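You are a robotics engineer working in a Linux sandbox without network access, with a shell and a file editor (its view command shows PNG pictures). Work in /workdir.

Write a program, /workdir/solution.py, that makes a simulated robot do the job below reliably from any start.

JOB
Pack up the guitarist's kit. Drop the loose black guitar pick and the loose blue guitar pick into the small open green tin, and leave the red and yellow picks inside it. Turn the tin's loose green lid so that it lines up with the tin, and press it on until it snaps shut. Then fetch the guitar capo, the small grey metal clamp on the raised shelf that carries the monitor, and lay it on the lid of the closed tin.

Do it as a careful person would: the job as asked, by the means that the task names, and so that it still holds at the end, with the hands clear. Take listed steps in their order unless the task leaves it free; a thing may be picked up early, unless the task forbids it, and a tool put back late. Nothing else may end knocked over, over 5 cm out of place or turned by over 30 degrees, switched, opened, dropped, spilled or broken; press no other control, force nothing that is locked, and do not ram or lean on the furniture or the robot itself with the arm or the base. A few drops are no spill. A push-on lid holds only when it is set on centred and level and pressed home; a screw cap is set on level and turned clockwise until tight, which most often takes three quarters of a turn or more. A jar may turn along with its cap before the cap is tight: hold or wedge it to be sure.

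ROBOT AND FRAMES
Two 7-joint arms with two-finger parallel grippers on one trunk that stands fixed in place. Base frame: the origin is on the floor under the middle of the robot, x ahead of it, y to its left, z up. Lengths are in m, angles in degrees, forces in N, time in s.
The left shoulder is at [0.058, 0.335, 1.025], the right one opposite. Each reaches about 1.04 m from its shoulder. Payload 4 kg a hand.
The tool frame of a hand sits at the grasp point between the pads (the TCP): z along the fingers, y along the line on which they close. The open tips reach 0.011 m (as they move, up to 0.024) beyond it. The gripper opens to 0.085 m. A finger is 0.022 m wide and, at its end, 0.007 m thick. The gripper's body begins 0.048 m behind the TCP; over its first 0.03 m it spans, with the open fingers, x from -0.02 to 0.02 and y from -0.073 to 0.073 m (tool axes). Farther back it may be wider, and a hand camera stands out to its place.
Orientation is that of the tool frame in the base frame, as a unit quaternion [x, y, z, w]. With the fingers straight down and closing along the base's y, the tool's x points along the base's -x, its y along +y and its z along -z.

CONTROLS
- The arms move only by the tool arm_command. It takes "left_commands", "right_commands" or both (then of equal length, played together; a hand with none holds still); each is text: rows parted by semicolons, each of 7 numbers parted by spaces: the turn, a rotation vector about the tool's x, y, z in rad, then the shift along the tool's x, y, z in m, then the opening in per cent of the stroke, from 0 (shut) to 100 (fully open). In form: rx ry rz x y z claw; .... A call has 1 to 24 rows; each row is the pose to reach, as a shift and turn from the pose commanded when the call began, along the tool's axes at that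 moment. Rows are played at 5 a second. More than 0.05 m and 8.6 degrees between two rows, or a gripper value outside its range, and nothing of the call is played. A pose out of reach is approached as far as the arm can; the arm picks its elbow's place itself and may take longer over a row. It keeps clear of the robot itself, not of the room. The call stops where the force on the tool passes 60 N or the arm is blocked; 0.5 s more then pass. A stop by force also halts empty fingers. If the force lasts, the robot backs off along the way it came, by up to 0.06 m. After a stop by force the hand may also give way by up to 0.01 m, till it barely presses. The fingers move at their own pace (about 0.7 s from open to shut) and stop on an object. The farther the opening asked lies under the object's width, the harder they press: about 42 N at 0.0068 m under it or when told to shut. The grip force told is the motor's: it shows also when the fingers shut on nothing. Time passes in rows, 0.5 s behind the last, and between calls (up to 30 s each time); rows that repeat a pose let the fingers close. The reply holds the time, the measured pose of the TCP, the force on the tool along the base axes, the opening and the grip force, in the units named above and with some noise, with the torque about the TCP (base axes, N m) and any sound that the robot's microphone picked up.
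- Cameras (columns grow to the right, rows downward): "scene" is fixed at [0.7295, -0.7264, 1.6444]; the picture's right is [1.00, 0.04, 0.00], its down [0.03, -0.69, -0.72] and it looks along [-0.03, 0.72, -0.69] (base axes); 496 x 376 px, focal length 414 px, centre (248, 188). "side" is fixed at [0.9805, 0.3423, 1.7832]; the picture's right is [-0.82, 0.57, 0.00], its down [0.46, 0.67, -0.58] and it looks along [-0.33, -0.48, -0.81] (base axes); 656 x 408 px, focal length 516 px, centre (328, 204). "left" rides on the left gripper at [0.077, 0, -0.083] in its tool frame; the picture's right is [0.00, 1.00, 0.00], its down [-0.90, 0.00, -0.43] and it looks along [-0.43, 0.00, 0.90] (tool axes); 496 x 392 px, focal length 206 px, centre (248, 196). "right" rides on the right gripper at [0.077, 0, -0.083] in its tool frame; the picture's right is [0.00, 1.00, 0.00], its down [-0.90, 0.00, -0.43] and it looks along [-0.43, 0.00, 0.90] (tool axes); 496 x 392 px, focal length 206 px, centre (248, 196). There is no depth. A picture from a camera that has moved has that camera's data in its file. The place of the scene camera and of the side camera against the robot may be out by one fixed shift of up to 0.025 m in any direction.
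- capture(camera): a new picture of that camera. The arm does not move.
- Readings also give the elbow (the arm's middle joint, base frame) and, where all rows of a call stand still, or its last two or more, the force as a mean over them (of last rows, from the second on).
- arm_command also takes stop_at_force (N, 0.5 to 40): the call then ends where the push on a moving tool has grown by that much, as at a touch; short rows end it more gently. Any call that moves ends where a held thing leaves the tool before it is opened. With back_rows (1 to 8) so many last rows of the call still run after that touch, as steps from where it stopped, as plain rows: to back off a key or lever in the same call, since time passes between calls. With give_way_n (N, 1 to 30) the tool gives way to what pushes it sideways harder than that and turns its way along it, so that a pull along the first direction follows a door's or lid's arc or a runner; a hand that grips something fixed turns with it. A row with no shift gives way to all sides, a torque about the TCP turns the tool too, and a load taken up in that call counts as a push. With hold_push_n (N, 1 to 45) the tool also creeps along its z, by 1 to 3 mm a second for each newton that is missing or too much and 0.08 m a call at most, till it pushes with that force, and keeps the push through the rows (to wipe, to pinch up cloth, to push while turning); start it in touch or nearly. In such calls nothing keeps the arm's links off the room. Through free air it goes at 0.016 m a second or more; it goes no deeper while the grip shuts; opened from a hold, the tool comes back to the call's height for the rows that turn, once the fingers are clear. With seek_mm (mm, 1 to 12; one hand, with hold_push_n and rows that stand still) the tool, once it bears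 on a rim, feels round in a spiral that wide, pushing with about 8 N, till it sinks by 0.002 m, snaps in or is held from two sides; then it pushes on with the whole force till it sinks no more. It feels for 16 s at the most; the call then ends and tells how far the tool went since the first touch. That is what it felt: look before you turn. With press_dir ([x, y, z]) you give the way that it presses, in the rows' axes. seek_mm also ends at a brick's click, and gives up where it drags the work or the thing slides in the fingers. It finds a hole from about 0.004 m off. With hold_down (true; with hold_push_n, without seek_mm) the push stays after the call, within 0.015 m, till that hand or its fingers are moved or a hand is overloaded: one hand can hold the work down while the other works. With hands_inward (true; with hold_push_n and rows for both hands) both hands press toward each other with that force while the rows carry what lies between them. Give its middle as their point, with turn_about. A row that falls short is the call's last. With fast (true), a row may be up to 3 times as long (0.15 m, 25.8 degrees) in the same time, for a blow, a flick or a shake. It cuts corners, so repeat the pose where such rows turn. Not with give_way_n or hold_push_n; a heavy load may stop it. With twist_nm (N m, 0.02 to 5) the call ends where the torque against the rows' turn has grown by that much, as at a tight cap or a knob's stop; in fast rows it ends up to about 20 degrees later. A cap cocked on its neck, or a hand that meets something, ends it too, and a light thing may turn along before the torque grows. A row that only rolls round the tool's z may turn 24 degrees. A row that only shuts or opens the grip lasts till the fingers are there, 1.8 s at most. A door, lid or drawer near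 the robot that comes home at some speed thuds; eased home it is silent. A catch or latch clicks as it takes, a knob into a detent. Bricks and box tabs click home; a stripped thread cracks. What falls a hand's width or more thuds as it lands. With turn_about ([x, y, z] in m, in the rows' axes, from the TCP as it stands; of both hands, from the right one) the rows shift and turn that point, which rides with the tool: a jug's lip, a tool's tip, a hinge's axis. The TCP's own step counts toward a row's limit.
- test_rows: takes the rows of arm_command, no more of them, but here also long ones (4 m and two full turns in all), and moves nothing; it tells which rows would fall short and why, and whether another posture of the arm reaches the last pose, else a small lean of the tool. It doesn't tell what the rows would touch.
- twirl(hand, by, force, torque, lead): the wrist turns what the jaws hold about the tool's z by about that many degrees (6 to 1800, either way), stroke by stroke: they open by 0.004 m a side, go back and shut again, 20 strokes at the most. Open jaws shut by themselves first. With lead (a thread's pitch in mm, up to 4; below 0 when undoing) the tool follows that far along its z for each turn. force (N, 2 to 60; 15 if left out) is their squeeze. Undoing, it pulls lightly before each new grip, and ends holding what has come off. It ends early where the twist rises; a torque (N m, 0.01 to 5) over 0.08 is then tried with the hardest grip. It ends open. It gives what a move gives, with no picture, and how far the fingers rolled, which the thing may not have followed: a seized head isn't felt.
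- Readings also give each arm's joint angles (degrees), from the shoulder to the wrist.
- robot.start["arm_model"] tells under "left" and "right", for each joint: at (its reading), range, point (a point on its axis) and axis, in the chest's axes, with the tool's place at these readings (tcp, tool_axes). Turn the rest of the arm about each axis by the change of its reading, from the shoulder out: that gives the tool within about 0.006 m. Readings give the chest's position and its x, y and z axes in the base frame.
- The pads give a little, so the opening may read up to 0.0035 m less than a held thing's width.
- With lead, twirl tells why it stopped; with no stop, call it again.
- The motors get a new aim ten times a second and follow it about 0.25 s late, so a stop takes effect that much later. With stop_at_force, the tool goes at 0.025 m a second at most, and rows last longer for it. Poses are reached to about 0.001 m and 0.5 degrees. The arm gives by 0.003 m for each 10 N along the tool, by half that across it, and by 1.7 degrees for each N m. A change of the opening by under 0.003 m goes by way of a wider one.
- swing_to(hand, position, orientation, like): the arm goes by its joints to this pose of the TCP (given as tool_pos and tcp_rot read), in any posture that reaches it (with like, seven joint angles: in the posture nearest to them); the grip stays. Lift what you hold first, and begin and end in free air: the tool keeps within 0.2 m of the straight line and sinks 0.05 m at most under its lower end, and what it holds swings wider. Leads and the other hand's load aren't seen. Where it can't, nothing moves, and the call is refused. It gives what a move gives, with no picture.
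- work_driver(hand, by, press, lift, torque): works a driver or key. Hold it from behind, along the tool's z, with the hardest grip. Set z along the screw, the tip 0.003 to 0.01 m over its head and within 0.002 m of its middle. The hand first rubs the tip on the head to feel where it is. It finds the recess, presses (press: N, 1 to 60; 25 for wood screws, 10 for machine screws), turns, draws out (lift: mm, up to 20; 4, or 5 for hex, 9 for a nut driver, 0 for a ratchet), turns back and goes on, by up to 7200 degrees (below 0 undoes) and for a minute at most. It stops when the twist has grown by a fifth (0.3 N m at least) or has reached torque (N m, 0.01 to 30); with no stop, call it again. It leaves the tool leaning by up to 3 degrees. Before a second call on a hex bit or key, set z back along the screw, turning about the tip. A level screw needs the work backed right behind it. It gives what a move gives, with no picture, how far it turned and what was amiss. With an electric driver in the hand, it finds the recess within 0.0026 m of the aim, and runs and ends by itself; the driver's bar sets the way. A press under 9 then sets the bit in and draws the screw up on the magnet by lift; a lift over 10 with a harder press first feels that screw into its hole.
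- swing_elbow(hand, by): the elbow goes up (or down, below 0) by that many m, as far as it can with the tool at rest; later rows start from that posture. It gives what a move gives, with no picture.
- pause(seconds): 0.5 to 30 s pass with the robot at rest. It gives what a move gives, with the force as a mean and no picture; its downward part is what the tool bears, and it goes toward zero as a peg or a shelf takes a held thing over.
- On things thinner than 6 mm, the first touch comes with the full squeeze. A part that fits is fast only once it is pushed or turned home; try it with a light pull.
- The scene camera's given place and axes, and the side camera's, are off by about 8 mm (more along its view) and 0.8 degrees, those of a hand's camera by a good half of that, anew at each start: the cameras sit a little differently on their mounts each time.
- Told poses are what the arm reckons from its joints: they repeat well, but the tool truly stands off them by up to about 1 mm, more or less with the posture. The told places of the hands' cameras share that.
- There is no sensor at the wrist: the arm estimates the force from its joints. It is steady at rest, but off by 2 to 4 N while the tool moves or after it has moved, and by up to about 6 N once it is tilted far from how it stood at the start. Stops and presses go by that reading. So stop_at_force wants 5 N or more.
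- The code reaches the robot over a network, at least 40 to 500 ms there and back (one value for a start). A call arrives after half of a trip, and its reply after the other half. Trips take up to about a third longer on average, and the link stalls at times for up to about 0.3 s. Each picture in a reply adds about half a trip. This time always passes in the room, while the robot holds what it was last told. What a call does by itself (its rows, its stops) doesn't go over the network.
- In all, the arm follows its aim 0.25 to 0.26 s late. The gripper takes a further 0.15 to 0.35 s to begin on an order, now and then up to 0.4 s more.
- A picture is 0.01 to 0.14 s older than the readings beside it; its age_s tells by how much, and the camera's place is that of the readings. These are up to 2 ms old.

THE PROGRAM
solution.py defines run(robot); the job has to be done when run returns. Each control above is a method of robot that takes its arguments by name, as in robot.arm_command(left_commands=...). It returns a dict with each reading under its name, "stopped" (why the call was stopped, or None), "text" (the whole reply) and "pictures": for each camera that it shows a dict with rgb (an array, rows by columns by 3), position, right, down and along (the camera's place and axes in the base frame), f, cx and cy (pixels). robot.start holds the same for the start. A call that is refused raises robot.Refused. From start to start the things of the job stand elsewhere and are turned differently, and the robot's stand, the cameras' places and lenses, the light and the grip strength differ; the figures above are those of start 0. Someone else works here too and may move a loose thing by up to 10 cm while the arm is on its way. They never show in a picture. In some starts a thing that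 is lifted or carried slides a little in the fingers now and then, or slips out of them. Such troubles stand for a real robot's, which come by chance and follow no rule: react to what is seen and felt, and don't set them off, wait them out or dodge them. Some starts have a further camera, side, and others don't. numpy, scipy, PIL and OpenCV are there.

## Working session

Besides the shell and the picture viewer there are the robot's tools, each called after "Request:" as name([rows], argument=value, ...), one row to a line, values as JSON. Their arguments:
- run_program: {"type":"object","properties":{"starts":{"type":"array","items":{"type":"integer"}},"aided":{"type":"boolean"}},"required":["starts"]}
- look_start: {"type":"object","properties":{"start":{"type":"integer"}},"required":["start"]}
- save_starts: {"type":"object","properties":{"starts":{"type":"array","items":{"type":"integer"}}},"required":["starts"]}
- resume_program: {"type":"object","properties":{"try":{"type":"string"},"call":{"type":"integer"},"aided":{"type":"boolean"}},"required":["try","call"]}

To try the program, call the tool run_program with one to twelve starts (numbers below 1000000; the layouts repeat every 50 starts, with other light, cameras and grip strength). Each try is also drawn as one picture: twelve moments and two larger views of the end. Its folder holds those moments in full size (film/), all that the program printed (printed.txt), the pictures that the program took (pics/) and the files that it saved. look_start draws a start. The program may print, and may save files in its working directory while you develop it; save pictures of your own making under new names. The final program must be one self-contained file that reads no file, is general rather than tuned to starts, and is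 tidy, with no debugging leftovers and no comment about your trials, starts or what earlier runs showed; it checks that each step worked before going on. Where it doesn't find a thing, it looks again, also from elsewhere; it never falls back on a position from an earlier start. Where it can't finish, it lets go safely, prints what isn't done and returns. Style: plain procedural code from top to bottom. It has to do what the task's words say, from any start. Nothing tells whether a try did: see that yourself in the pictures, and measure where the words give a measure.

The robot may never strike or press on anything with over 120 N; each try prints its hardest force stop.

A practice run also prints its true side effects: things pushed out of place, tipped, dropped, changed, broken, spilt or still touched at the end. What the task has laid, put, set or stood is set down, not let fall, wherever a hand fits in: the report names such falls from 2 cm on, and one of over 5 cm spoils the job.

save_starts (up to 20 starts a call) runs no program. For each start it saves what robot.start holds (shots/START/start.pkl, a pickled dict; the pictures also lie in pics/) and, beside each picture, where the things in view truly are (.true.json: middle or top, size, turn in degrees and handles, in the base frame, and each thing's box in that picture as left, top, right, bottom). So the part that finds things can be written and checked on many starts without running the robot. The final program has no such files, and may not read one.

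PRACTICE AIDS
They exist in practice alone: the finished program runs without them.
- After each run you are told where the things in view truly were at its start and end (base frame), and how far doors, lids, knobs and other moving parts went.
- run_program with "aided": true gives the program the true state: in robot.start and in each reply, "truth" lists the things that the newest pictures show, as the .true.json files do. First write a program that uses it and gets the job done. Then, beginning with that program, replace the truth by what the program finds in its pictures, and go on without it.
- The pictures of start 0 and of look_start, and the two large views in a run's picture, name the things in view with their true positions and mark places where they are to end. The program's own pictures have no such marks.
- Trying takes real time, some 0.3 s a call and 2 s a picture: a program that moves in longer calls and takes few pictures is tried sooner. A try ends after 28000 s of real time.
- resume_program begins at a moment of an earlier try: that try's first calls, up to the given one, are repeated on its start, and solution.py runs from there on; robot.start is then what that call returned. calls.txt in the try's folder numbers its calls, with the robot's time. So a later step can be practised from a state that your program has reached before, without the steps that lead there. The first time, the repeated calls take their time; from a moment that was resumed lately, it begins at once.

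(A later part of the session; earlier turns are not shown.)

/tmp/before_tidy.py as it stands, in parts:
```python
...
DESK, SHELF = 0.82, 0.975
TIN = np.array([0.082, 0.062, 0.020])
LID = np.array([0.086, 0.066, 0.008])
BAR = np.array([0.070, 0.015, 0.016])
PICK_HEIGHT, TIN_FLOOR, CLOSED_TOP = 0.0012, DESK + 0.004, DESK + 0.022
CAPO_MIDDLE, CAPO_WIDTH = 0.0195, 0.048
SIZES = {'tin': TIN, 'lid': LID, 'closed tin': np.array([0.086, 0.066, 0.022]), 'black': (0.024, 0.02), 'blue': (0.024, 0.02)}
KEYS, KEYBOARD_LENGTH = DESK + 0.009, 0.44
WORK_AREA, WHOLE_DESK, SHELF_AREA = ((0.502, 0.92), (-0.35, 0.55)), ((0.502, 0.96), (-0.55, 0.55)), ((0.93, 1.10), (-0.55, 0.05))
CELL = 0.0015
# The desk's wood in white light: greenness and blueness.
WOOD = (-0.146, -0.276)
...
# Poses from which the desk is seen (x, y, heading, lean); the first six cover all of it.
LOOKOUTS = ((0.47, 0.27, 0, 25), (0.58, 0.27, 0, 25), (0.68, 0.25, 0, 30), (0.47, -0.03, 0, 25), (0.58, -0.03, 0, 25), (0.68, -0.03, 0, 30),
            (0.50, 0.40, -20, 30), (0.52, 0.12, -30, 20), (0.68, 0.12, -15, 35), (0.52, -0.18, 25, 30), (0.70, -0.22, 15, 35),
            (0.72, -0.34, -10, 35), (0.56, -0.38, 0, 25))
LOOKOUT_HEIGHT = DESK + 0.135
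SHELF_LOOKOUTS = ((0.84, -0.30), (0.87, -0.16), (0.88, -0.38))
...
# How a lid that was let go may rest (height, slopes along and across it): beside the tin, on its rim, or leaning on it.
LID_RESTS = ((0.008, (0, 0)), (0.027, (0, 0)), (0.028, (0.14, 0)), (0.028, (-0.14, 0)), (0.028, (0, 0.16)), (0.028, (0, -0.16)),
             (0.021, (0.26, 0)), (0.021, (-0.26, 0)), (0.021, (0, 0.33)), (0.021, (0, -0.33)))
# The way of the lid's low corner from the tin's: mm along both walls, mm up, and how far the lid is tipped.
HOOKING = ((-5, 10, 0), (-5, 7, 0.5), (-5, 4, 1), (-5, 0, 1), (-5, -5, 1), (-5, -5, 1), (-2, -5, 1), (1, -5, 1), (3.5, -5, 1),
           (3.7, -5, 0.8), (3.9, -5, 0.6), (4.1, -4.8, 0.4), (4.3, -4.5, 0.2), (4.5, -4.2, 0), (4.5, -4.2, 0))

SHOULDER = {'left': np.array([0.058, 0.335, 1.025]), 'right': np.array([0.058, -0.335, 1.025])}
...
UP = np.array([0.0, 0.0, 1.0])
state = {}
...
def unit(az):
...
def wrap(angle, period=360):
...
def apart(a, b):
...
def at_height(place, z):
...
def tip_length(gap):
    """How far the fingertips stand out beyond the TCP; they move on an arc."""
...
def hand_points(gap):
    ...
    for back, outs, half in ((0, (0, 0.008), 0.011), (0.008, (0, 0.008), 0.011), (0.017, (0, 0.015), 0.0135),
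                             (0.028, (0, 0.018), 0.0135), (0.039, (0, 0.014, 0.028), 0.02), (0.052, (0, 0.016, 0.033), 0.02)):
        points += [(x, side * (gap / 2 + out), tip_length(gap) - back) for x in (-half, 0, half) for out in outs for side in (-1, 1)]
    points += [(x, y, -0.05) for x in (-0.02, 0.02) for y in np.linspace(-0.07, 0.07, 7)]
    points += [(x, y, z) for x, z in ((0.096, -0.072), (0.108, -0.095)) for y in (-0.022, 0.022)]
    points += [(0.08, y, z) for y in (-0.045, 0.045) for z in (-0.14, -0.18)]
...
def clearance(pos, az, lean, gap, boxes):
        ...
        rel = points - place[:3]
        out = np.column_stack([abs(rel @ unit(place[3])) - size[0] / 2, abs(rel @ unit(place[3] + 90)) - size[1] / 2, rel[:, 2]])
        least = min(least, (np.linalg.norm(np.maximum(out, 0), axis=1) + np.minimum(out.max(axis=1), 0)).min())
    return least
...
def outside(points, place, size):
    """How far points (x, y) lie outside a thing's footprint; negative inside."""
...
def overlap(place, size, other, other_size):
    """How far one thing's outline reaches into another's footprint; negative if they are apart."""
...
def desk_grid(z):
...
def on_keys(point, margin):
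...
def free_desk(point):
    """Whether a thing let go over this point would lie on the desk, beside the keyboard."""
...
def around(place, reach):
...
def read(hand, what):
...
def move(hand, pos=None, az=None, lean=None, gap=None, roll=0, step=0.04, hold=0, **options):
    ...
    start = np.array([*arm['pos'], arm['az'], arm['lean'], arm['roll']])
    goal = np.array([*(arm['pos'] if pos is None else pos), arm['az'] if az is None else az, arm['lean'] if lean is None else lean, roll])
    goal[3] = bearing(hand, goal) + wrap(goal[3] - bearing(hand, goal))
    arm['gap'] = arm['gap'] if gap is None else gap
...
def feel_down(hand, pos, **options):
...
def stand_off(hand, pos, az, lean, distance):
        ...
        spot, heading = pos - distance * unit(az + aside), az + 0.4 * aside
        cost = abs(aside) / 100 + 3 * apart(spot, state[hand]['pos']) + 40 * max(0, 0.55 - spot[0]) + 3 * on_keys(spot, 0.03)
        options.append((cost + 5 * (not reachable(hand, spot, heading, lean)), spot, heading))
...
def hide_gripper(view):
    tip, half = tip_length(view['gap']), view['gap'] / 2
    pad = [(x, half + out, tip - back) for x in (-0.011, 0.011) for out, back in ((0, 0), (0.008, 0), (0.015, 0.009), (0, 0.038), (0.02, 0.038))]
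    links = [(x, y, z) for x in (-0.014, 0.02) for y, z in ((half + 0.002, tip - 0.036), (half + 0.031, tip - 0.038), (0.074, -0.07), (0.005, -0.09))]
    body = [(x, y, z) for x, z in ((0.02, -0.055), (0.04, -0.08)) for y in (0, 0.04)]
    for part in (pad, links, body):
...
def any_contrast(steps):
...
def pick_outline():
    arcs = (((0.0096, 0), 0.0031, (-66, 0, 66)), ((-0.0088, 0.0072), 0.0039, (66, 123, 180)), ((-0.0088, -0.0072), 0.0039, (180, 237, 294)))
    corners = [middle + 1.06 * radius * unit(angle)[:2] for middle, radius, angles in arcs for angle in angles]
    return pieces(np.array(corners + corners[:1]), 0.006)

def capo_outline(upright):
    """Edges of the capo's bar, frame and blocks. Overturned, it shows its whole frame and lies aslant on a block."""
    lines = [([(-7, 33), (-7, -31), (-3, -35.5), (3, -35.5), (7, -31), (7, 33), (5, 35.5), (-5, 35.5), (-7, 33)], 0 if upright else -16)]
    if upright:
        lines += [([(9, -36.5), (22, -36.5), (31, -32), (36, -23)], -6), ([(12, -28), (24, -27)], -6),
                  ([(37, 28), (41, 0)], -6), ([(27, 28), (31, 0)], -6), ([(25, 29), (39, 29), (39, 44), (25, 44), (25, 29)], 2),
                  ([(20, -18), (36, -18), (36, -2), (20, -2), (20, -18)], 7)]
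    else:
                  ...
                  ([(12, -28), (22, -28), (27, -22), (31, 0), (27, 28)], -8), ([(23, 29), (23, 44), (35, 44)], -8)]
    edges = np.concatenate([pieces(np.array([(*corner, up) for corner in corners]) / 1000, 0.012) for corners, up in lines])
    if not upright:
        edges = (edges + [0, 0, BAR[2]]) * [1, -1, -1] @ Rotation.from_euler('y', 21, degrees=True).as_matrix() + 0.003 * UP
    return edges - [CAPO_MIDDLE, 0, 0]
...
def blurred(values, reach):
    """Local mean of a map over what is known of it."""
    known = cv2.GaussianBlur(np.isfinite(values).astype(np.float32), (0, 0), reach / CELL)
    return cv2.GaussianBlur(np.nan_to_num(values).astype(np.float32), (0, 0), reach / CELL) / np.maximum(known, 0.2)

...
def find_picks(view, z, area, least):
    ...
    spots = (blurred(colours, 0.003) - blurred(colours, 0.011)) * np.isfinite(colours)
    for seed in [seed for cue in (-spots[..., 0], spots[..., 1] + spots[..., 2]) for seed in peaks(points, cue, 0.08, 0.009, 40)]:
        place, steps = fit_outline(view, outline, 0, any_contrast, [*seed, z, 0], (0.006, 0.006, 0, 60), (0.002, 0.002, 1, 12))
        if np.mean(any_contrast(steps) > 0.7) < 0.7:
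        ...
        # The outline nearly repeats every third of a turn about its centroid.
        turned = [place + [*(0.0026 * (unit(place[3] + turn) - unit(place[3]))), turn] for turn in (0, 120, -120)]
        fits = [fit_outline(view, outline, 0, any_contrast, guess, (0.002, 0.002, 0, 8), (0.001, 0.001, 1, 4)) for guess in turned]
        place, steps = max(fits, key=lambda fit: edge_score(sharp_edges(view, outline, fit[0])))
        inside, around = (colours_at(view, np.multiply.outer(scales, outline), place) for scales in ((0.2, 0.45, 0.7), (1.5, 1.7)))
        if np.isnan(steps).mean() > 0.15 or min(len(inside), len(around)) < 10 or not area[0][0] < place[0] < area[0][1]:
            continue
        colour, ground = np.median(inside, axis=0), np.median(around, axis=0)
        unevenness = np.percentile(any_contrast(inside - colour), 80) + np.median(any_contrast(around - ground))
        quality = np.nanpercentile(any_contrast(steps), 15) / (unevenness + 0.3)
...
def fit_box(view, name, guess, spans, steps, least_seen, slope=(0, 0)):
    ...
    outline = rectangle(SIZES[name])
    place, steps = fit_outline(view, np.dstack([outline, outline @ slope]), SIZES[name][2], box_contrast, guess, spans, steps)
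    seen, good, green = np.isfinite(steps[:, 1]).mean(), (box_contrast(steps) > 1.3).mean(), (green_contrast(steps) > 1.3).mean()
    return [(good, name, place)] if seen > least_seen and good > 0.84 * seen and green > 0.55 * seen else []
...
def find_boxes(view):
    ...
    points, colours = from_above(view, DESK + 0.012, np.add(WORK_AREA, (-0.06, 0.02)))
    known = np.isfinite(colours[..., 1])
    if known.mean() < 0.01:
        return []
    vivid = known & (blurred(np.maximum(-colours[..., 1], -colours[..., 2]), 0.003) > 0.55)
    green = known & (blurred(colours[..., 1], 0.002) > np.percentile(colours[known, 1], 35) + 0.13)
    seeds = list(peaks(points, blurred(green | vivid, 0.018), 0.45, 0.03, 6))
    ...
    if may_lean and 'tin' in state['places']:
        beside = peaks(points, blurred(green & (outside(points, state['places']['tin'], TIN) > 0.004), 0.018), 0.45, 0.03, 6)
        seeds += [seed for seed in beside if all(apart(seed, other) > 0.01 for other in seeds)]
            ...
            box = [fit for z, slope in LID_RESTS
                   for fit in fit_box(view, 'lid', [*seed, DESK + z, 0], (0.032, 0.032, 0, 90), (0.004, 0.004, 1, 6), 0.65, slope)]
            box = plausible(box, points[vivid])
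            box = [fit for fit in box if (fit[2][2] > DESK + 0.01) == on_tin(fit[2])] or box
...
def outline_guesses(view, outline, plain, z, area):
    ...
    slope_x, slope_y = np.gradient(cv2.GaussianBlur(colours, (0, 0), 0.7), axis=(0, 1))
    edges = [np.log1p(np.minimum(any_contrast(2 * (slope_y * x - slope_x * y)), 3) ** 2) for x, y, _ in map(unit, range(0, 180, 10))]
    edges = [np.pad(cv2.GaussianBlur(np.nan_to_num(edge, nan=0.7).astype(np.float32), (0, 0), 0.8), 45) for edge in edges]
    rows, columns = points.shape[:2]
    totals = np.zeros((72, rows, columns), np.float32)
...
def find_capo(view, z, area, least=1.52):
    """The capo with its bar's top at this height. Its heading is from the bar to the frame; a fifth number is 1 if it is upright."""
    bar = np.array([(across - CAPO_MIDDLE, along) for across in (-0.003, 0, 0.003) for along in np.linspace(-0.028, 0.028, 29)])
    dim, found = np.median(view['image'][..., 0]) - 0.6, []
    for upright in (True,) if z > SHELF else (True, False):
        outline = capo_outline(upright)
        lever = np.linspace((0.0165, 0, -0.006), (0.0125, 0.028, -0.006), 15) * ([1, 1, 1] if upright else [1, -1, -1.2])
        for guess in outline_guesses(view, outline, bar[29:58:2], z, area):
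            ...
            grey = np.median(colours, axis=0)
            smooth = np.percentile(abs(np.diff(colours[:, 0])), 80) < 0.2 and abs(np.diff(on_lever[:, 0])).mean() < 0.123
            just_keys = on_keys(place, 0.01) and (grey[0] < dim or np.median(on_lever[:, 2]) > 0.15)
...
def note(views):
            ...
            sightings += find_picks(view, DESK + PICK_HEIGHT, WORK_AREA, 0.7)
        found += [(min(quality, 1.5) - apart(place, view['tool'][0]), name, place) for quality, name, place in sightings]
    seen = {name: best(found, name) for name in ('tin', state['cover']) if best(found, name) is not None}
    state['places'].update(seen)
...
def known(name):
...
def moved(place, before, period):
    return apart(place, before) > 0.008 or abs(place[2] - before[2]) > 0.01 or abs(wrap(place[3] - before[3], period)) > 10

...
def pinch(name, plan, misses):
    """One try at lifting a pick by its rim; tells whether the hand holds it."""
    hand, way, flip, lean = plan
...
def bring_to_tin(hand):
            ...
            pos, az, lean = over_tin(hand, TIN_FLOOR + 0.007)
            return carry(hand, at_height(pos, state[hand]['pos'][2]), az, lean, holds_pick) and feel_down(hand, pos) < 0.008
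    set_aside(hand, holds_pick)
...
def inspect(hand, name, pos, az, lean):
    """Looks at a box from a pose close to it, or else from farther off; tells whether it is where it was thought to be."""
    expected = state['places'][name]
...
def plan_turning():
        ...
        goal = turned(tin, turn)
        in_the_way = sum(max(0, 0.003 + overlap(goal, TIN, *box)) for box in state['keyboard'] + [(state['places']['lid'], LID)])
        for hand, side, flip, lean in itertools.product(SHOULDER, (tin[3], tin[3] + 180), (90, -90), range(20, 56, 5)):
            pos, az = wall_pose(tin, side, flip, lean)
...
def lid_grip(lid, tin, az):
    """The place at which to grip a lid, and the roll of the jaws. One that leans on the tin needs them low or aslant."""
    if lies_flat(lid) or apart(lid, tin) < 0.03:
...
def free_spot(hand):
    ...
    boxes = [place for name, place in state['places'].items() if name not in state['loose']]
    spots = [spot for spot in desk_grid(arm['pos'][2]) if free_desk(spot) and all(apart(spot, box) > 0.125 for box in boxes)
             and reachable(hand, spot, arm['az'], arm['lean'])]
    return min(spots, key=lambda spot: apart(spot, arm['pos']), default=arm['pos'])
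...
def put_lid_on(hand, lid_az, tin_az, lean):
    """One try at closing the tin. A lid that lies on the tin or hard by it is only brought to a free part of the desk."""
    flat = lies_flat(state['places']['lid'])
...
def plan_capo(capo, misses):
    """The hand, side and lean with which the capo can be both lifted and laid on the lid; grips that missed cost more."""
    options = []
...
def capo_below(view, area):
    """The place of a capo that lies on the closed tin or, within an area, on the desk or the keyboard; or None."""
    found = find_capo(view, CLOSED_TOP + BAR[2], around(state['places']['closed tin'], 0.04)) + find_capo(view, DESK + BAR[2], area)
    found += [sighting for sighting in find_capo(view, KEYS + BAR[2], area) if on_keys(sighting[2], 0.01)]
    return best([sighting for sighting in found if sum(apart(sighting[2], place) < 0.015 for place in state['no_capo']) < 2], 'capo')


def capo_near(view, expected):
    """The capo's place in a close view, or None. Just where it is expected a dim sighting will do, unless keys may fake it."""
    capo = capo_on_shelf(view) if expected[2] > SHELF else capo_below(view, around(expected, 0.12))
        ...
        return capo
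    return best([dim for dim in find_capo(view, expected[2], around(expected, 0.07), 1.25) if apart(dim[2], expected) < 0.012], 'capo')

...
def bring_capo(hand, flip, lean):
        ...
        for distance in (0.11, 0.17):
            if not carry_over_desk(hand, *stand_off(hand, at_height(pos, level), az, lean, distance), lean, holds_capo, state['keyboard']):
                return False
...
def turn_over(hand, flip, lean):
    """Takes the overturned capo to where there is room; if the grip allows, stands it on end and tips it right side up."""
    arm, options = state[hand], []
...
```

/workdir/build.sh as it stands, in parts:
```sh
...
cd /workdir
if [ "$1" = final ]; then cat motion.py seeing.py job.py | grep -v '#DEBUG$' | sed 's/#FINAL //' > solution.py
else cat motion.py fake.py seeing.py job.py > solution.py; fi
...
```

```bash
cd /workdir && cat > /tmp/wrap.py <<'E'
def edit(path, pairs):
    s=open(path).read()
    for a,b in pairs:
        assert s.count(a)==1,(path,a,s.count(a))
        s=s.replace(a,b)
    open(path,'w').write(s)

edit('motion.py',[
("""SIZES = {'tin': TIN, 'lid': LID, 'closed tin': np.array([0.086, 0.066, 0.022]), 'black': (0.024, 0.02), 'blue': (0.024, 0.02)}""",
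"""SIZES = {'tin': TIN, 'lid': LID, 'closed tin': np.array([0.086, 0.066, 0.022]),
         'black': (0.024, 0.02), 'blue': (0.024, 0.02)}"""),
("""WORK_AREA, WHOLE_DESK, SHELF_AREA = ((0.502, 0.92), (-0.35, 0.55)), ((0.502, 0.96), (-0.55, 0.55)), ((0.93, 1.10), (-0.55, 0.05))
CELL = 0.0015
""",
"""# Areas in which things are looked for (ranges of x and y), and the grid on which they are mapped.
WORK_AREA = ((0.502, 0.92), (-0.35, 0.55))
WHOLE_DESK = ((0.502, 0.96), (-0.55, 0.55))
SHELF_AREA = ((0.93, 1.10), (-0.55, 0.05))
CELL = 0.0015
"""),
("""LOOKOUTS = ((0.47, 0.27, 0, 25), (0.58, 0.27, 0, 25), (0.68, 0.25, 0, 30), (0.47, -0.03, 0, 25), (0.58, -0.03, 0, 25), (0.68, -0.03, 0, 30),
            (0.50, 0.40, -20, 30), (0.52, 0.12, -30, 20), (0.68, 0.12, -15, 35), (0.52, -0.18, 25, 30), (0.70, -0.22, 15, 35),
            (0.72, -0.34, -10, 35), (0.56, -0.38, 0, 25))""",
"""LOOKOUTS = ((0.47, 0.27, 0, 25), (0.58, 0.27, 0, 25), (0.68, 0.25, 0, 30),
            (0.47, -0.03, 0, 25), (0.58, -0.03, 0, 25), (0.68, -0.03, 0, 30),
            (0.50, 0.40, -20, 30), (0.52, 0.12, -30, 20), (0.68, 0.12, -15, 35), (0.52, -0.18, 25, 30),
            (0.70, -0.22, 15, 35), (0.72, -0.34, -10, 35), (0.56, -0.38, 0, 25))"""),
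("""LID_RESTS = ((0.008, (0, 0)), (0.027, (0, 0)), (0.028, (0.14, 0)), (0.028, (-0.14, 0)), (0.028, (0, 0.16)), (0.028, (0, -0.16)),""",
"""LID_RESTS = ((0.008, (0, 0)), (0.027, (0, 0)),
             (0.028, (0.14, 0)), (0.028, (-0.14, 0)), (0.028, (0, 0.16)), (0.028, (0, -0.16)),"""),
("""HOOKING = ((-5, 10, 0), (-5, 7, 0.5), (-5, 4, 1), (-5, 0, 1), (-5, -5, 1), (-5, -5, 1), (-2, -5, 1), (1, -5, 1), (3.5, -5, 1),
""","""HOOKING = ((-5, 10, 0), (-5, 7, 0.5), (-5, 4, 1), (-5, 0, 1), (-5, -5, 1), (-5, -5, 1),
           (-2, -5, 1), (1, -5, 1), (3.5, -5, 1),
"""),
("""                             (0.028, (0, 0.018), 0.0135), (0.039, (0, 0.014, 0.028), 0.02), (0.052, (0, 0.016, 0.033), 0.02)):
        points += [(x, side * (gap / 2 + out), tip_length(gap) - back) for x in (-half, 0, half) for out in outs for side in (-1, 1)]""",
"""                             (0.028, (0, 0.018), 0.0135), (0.039, (0, 0.014, 0.028), 0.02),
                             (0.052, (0, 0.016, 0.033), 0.02)):
        points += [(x, side * (gap / 2 + out), tip_length(gap) - back)
                   for x in (-half, 0, half) for out in outs for side in (-1, 1)]"""),
("""        out = np.column_stack([abs(rel @ unit(place[3])) - size[0] / 2, abs(rel @ unit(place[3] + 90)) - size[1] / 2, rel[:, 2]])""",
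"""        out = np.column_stack([abs(rel @ unit(place[3])) - size[0] / 2,
                               abs(rel @ unit(place[3] + 90)) - size[1] / 2, rel[:, 2]])"""),
("""    goal = np.array([*(arm['pos'] if pos is None else pos), arm['az'] if az is None else az, arm['lean'] if lean is None else lean, roll])""",
"""    goal = np.array([*(arm['pos'] if pos is None else pos), arm['az'] if az is None else az,
                     arm['lean'] if lean is None else lean, roll])"""),
("""        cost = abs(aside) / 100 + 3 * apart(spot, state[hand]['pos']) + 40 * max(0, 0.55 - spot[0]) + 3 * on_keys(spot, 0.03)""",
"""        cost = (abs(aside) / 100 + 3 * apart(spot, state[hand]['pos'])
                + 40 * max(0, 0.55 - spot[0]) + 3 * on_keys(spot, 0.03))"""),
])

edit('seeing.py',[
("""for x in (-0.011, 0.011) for out, back in ((0, 0), (0.008, 0),""","""for x in (-0.011, 0.011)
           for out, back in ((0, 0), (0.008, 0),"""),
("""for x in (-0.014, 0.02) for y, z in ((half + 0.002,""","""for x in (-0.014, 0.02)
             for y, z in ((half + 0.002,"""),
("""    arcs = (((0.0096, 0), 0.0031, (-66, 0, 66)), ((-0.0088, 0.0072), 0.0039, (66, 123, 180)), ((-0.0088, -0.0072), 0.0039, (180, 237, 294)))""",
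"""    arcs = (((0.0096, 0), 0.0031, (-66, 0, 66)),
            ((-0.0088, 0.0072), 0.0039, (66, 123, 180)),
            ((-0.0088, -0.0072), 0.0039, (180, 237, 294)))"""),
("""(-5, 35.5), (-7, 33)], 0 if upright else -16)]""","""(-5, 35.5), (-7, 33)],
              0 if upright else -16)]"""),
("""([(27, 28), (31, 0)], -6), ([(25, 29),""","""([(27, 28), (31, 0)], -6),
                  ([(25, 29),"""),
("""for corner in corners]) / 1000, 0.012) for corners, up in lines])""","""for corner in corners]) / 1000, 0.012)
                            for corners, up in lines])"""),
("""        edges = (edges + [0, 0, BAR[2]]) * [1, -1, -1] @ Rotation.from_euler('y', 21, degrees=True).as_matrix() + 0.003 * UP""",
"""        aslant = Rotation.from_euler('y', 21, degrees=True).as_matrix()
        edges = (edges + [0, 0, BAR[2]]) * [1, -1, -1] @ aslant + 0.003 * UP"""),
("""    for seed in [seed for cue in (-spots[..., 0], spots[..., 1] + spots[..., 2]) for seed in peaks(points, cue, 0.08, 0.009, 40)]:
        place, steps = fit_outline(view, outline, 0, any_contrast, [*seed, z, 0], (0.006, 0.006, 0, 60), (0.002, 0.002, 1, 12))""",
"""    dark, bluish = -spots[..., 0], spots[..., 1] + spots[..., 2]
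    for seed in [seed for cue in (dark, bluish) for seed in peaks(points, cue, 0.08, 0.009, 40)]:
        place, steps = fit_outline(view, outline, 0, any_contrast, [*seed, z, 0],
                                   (0.006, 0.006, 0, 60), (0.002, 0.002, 1, 12))"""),
("""        turned = [place + [*(0.0026""","""        thirds = [place + [*(0.0026"""),
("""(0.001, 0.001, 1, 4)) for guess in turned]""","""(0.001, 0.001, 1, 4))
                for guess in thirds]"""),
("""        inside, around = (colours_at(view, np.multiply.outer(scales, outline), place) for scales in ((0.2, 0.45, 0.7), (1.5, 1.7)))
        if np.isnan(steps).mean() > 0.15 or min(len(inside), len(around)) < 10 or not area[0][0] < place[0] < area[0][1]:
            continue
        colour, ground = np.median(inside, axis=0), np.median(around, axis=0)
        unevenness = np.percentile(any_contrast(inside - colour), 80) + np.median(any_contrast(around - ground))""",
"""        inner, outer = (colours_at(view, np.multiply.outer(scales, outline), place)
                        for scales in ((0.2, 0.45, 0.7), (1.5, 1.7)))
        if np.isnan(steps).mean() > 0.15 or min(len(inner), len(outer)) < 10 or not area[0][0] < place[0] < area[0][1]:
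            continue
        colour, ground = np.median(inner, axis=0), np.median(outer, axis=0)
        unevenness = np.percentile(any_contrast(inner - colour), 80) + np.median(any_contrast(outer - ground))"""),
("""    place, steps = fit_outline(view, np.dstack([outline, outline @ slope]), SIZES[name][2], box_contrast, guess, spans, steps)
    seen, good, green = np.isfinite(steps[:, 1]).mean(), (box_contrast(steps) > 1.3).mean(), (green_contrast(steps) > 1.3).mean()""",
"""    outline = np.dstack([outline, outline @ slope])
    place, steps = fit_outline(view, outline, SIZES[name][2], box_contrast, guess, spans, steps)
    seen = np.isfinite(steps[:, 1]).mean()
    good, green = (box_contrast(steps) > 1.3).mean(), (green_contrast(steps) > 1.3).mean()"""),
("""        beside = peaks(points, blurred(green & (outside(points, state['places']['tin'], TIN) > 0.004), 0.018), 0.45, 0.03, 6)""",
"""        off_tin = outside(points, state['places']['tin'], TIN) > 0.004
        beside = peaks(points, blurred(green & off_tin, 0.018), 0.45, 0.03, 6)"""),
("""[*seed, DESK + z, 0], (0.032, 0.032, 0, 90), (0.004,""","""[*seed, DESK + z, 0],
                                      (0.032, 0.032, 0, 90), (0.004,"""),
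("""3) ** 2) for x, y, _ in map(unit, range(0, 180, 10))]""","""3) ** 2)
             for x, y, _ in map(unit, range(0, 180, 10))]"""),
("""(0, 0), 0.8), 45) for edge in edges]""","""(0, 0), 0.8), 45)
             for edge in edges]"""),
('''    """The capo with its bar's top at this height. Its heading is from the bar to the frame; a fifth number is 1 if it is upright."""''',
'''    """The capo with its bar's top at this height. Its heading is from bar to frame; a fifth number is 1 if upright."""'''),
("""for across in (-0.003, 0, 0.003) for along in np.linspace(-0.028, 0.028, 29)])""","""
                    for across in (-0.003, 0, 0.003) for along in np.linspace(-0.028, 0.028, 29)])"""),
("""(across - CAPO_MIDDLE, along) \n""","""(across - CAPO_MIDDLE, along)\n"""),
("""        lever = np.linspace((0.0165, 0, -0.006), (0.0125, 0.028, -0.006), 15) * ([1, 1, 1] if upright else [1, -1, -1.2])""",
"""        lever = np.linspace((0.0165, 0, -0.006), (0.0125, 0.028, -0.006), 15) * (1 if upright else [1, -1, -1.2])"""),
("""            smooth = np.percentile(abs(np.diff(colours[:, 0])), 80) < 0.2 and abs(np.diff(on_lever[:, 0])).mean() < 0.123""",
"""            smooth = (np.percentile(abs(np.diff(colours[:, 0])), 80) < 0.2
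                      and abs(np.diff(on_lever[:, 0])).mean() < 0.123)"""),
("""    known = cv2.GaussianBlur(np.isfinite(values)""","""    weight = cv2.GaussianBlur(np.isfinite(values)"""),
("""np.maximum(known, 0.2)""","""np.maximum(weight, 0.2)"""),
("""    known = np.isfinite(colours[..., 1])
    if known.mean() < 0.01:
        return []
    vivid = known & (""","""    shown = np.isfinite(colours[..., 1])
    if shown.mean() < 0.01:
        return []
    vivid = shown & ("""),
("""    green = known & (blurred(colours[..., 1], 0.002) > np.percentile(colours[known, 1], 35) + 0.13)""",
"""    green = shown & (blurred(colours[..., 1], 0.002) > np.percentile(colours[shown, 1], 35) + 0.13)"""),
])

edit('job.py',[
("""view['tool'][0]), name, place) for quality, name, place in sightings]""","""view['tool'][0]), name, place)
                  for quality, name, place in sightings]"""),
("""    return apart(place, before) > 0.008 or abs(place[2] - before[2]) > 0.01 or abs(wrap(place[3] - before[3], period)) > 10""",
"""    return (apart(place, before) > 0.008 or abs(place[2] - before[2]) > 0.01
            or abs(wrap(place[3] - before[3], period)) > 10)"""),
("""            return carry(hand, at_height(pos, state[hand]['pos'][2]), az, lean, holds_pick) and feel_down(hand, pos) < 0.008""",
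"""            above = at_height(pos, state[hand]['pos'][2])
            return carry(hand, above, az, lean, holds_pick) and feel_down(hand, pos) < 0.008"""),
('''"""Looks at a box from a pose close to it, or else from farther off; tells whether it is where it was thought to be."""''',
'''"""Looks at a box from a pose close to it, or else from farther off; tells whether it is where it was expected."""'''),
("""        in_the_way = sum(max(0, 0.003 + overlap(goal, TIN, *box)) for box in""","""        in_the_way = sum(max(0, 0.003 + overlap(goal, TIN, *box))
                         for box in"""),
('''"""The place at which to grip a lid, and the roll of the jaws. One that leans on the tin needs them low or aslant."""''',
'''"""Where to grip a lid, and the roll of the jaws. A lid that leans on the tin needs them low or aslant."""'''),
("""    spots = [spot for spot in desk_grid(arm['pos'][2]) if free_desk(spot) and all(apart(spot, box) > 0.125 for box in boxes)""",
"""    spots = [spot for spot in desk_grid(arm['pos'][2])
             if free_desk(spot) and all(apart(spot, box) > 0.125 for box in boxes)"""),
('''"""One try at closing the tin. A lid that lies on the tin or hard by it is only brought to a free part of the desk."""''',
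'''"""One go at closing the tin. A lid on the tin or hard by it is only brought to a free part of the desk."""'''),
('''"""One try at lifting a pick by its rim;''','''"""One go at lifting a pick by its rim;'''),
('''"""The hand, side and lean with which the capo can be both lifted and laid on the lid; grips that missed cost more."""''',
'''"""The hand, side and lean with which the capo can be lifted and laid on the lid; grips that missed cost more."""'''),
("""    found = find_capo(view, CLOSED_TOP + BAR[2], around(state['places']['closed tin'], 0.04)) + find_capo(view, DESK + BAR[2], area)""",
"""    found = find_capo(view, CLOSED_TOP + BAR[2], around(state['places']['closed tin'], 0.04))
    found += find_capo(view, DESK + BAR[2], area)"""),
("""    return best([sighting for sighting in found if sum(apart(sighting[2], place) < 0.015 for place in state['no_capo']) < 2], 'capo')""",
"""    return best([sighting for sighting in found
                 if sum(apart(sighting[2], place) < 0.015 for place in state['no_capo']) < 2], 'capo')"""),
('''"""The capo's place in a close view, or None. Just where it is expected a dim sighting will do, unless keys may fake it."""''',
'''"""The capo's place in a close view, or None. Where it is expected a dim sighting will do, except on the keys."""'''),
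("""    return best([dim for dim in find_capo(view, expected[2], around(expected, 0.07), 1.25) if apart(dim[2], expected) < 0.012], 'capo')""",
"""    dim = find_capo(view, expected[2], around(expected, 0.07), 1.25)
    return best([sighting for sighting in dim if apart(sighting[2], expected) < 0.012], 'capo')"""),
("""            if not carry_over_desk(hand, *stand_off(hand, at_height(pos, level), az, lean, distance), lean, holds_capo, state['keyboard']):""",
"""            spot, heading = stand_off(hand, at_height(pos, level), az, lean, distance)
            if not carry_over_desk(hand, spot, heading, lean, holds_capo, state['keyboard']):"""),
('''"""Takes the overturned capo to where there is room; if the grip allows, stands it on end and tips it right side up."""''',
'''"""Takes the overturned capo to where there is room and, if the grip allows, tips it right side up."""'''),
])
E
python3 /tmp/wrap.py && ./build.sh final && awk 'length>120' solution.py; python3 - <<'E'
import ast,difflib
a=ast.unparse(ast.parse(open('/tmp/before_tidy.py').read())).split('\n'); b=ast.unparse(ast.parse(open('/workdir/solution.py').read())).split('\n')
for l in difflib.unified_diff(a,b,n=0,lineterm=''):
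    if l[0] in '+-': print(l[:190])
E
```

```text
1410 solution.py
--- 
+++ 
-WORK_AREA, WHOLE_DESK, SHELF_AREA = (((0.502, 0.92), (-0.35, 0.55)), ((0.502, 0.96), (-0.55, 0.55)), ((0.93, 1.1), (-0.55, 0.05)))
+WORK_AREA = ((0.502, 0.92), (-0.35, 0.55))
+WHOLE_DESK = ((0.502, 0.96), (-0.55, 0.55))
+SHELF_AREA = ((0.93, 1.1), (-0.55, 0.05))
-        edges = (edges + [0, 0, BAR[2]]) * [1, -1, -1] @ Rotation.from_euler('y', 21, degrees=True).as_matrix() + 0.003 * UP
+        aslant = Rotation.from_euler('y', 21, degrees=True).as_matrix()
+        edges = (edges + [0, 0, BAR[2]]) * [1, -1, -1] @ aslant + 0.003 * UP
-    known = cv2.GaussianBlur(np.isfinite(values).astype(np.float32), (0, 0), reach / CELL)
-    return cv2.GaussianBlur(np.nan_to_num(values).astype(np.float32), (0, 0), reach / CELL) / np.maximum(known, 0.2)
+    weight = cv2.GaussianBlur(np.isfinite(values).astype(np.float32), (0, 0), reach / CELL)
+    return cv2.GaussianBlur(np.nan_to_num(values).astype(np.float32), (0, 0), reach / CELL) / np.maximum(weight, 0.2)
-    for seed in [seed for cue in (-spots[..., 0], spots[..., 1] + spots[..., 2]) for seed in peaks(points, cue, 0.08, 0.009, 40)]:
+    dark, bluish = (-spots[..., 0], spots[..., 1] + spots[..., 2])
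+    for seed in [seed for cue in (dark, bluish) for seed in peaks(points, cue, 0.08, 0.009, 40)]:
-        turned = [place + [*0.0026 * (unit(place[3] + turn) - unit(place[3])), turn] for turn in (0, 120, -120)]
-        fits = [fit_outline(view, outline, 0, any_contrast, guess, (0.002, 0.002, 0, 8), (0.001, 0.001, 1, 4)) for guess in turned]
+        thirds = [place + [*0.0026 * (unit(place[3] + turn) - unit(place[3])), turn] for turn in (0, 120, -120)]
+        fits = [fit_outline(view, outline, 0, any_contrast, guess, (0.002, 0.002, 0, 8), (0.001, 0.001, 1, 4)) for guess in thirds]
-        inside, around = (colours_at(view, np.multiply.outer(scales, outline), place) for scales in ((0.2, 0.45, 0.7), (1.5, 1.7)))
-        if np.isnan(steps).mean() > 0.15 or min(len(inside), len(around)) < 10 or (not area[0][0] < place[0] < area[0][1]):
+        inner, outer = (colours_at(view, np.multiply.outer(scales, outline), place) for scales in ((0.2, 0.45, 0.7), (1.5, 1.7)))
+        if np.isnan(steps).mean() > 0.15 or min(len(inner), len(outer)) < 10 or (not area[0][0] < place[0] < area[0][1]):
-        colour, ground = (np.median(inside, axis=0), np.median(around, axis=0))
-        unevenness = np.percentile(any_contrast(inside - colour), 80) + np.median(any_contrast(around - ground))
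+        colour, ground = (np.median(inner, axis=0), np.median(outer, axis=0))
+        unevenness = np.percentile(any_contrast(inner - colour), 80) + np.median(any_contrast(outer - ground))
-    place, steps = fit_outline(view, np.dstack([outline, outline @ slope]), SIZES[name][2], box_contrast, guess, spans, steps)
-    seen, good, green = (np.isfinite(steps[:, 1]).mean(), (box_contrast(steps) > 1.3).mean(), (green_contrast(steps) > 1.3).mean())
+    outline = np.dstack([outline, outline @ slope])
+    place, steps = fit_outline(view, outline, SIZES[name][2], box_contrast, guess, spans, steps)
+    seen = np.isfinite(steps[:, 1]).mean()
+    good, green = ((box_contrast(steps) > 1.3).mean(), (green_contrast(steps) > 1.3).mean())
-    known = np.isfinite(colours[..., 1])
-    if known.mean() < 0.01:
+    shown = np.isfinite(colours[..., 1])
+    if shown.mean() < 0.01:
-    vivid = known & (blurred(np.maximum(-colours[..., 1], -colours[..., 2]), 0.003) > 0.55)
-    green = known & (blurred(colours[..., 1], 0.002) > np.percentile(colours[known, 1], 35) + 0.13)
+    vivid = shown & (blurred(np.maximum(-colours[..., 1], -colours[..., 2]), 0.003) > 0.55)
+    green = shown & (blurred(colours[..., 1], 0.002) > np.percentile(colours[shown, 1], 35) + 0.13)
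-        beside = peaks(points, blurred(green & (outside(points, state['places']['tin'], TIN) > 0.004), 0.018), 0.45, 0.03, 6)
+        off_tin = outside(points, state['places']['tin'], TIN) > 0.004
+        beside = peaks(points, blurred(green & off_tin, 0.018), 0.45, 0.03, 6)
-    """The capo with its bar's top at this height. Its heading is from the bar to the frame; a fifth number is 1 if it is upright."""
+    """The capo with its bar's top at this height. Its heading is from bar to frame; a fifth number is 1 if upright."""
-        lever = np.linspace((0.0165, 0, -0.006), (0.0125, 0.028, -0.006), 15) * ([1, 1, 1] if upright else [1, -1, -1.2])
+        lever = np.linspace((0.0165, 0, -0.006), (0.0125, 0.028, -0.006), 15) * (1 if upright else [1, -1, -1.2])
-    """One try at lifting a pick by its rim; tells whether the hand holds it."""
+    """One go at lifting a pick by its rim; tells whether the hand holds it."""
-            return carry(hand, at_height(pos, state[hand]['pos'][2]), az, lean, holds_pick) and feel_down(hand, pos) < 0.008
+            above = at_height(pos, state[hand]['pos'][2])
+            return carry(hand, above, az, lean, holds_pick) and feel_down(hand, pos) < 0.008
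-    """Looks at a box from a pose close to it, or else from farther off; tells whether it is where it was thought to be."""
+    """Looks at a box from a pose close to it, or else from farther off; tells whether it is where it was expected."""
-    """The place at which to grip a lid, and the roll of the jaws. One that leans on the tin needs them low or aslant."""
+    """Where to grip a lid, and the roll of the jaws. A lid that leans on the tin needs them low or aslant."""
-    """One try at closing the tin. A lid that lies on the tin or hard by it is only brought to a free part of the desk."""
+    """One go at closing the tin. A lid on the tin or hard by it is only brought to a free part of the desk."""
-    """The hand, side and lean with which the capo can be both lifted and laid on the lid; grips that missed cost more."""
+    """The hand, side and lean with which the capo can be lifted and laid on the lid; grips that missed cost more."""
-    found = find_capo(view, CLOSED_TOP + BAR[2], around(state['places']['closed tin'], 0.04)) + find_capo(view, DESK + BAR[2], area)
+    found = find_capo(view, CLOSED_TOP + BAR[2], around(state['places']['closed tin'], 0.04))
+    found += find_capo(view, DESK + BAR[2], area)
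-    """The capo's place in a close view, or None. Just where it is expected a dim sighting will do, unless keys may fake it."""
+    """The capo's place in a close view, or None. Where it is expected a dim sighting will do, except on the keys."""
-    return best([dim for dim in find_capo(view, expected[2], around(expected, 0.07), 1.25) if apart(dim[2], expected) < 0.012], 'capo')
+    dim = find_capo(view, expected[2], around(expected, 0.07), 1.25)
+    return best([sighting for sighting in dim if apart(sighting[2], expected) < 0.012], 'capo')
-            if not carry_over_desk(hand, *stand_off(hand, at_height(pos, level), az, lean, distance), lean, holds_capo, state['keyboard']):
+            spot, heading = stand_off(hand, at_height(pos, level), az, lean, distance)
+            if not carry_over_desk(hand, spot, heading, lean, holds_capo, state['keyboard']):
-    """Takes the overturned capo to where there is room; if the grip allows, stands it on end and tips it right side up."""
+    """Takes the overturned capo to where there is room and, if the grip allows, tips it right side up."""
```

```bash
cd /workdir && for f in motion seeing job; do cp $f.py ${f}_072.py; done; ./build.sh
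```

```text
1461 solution.py
```

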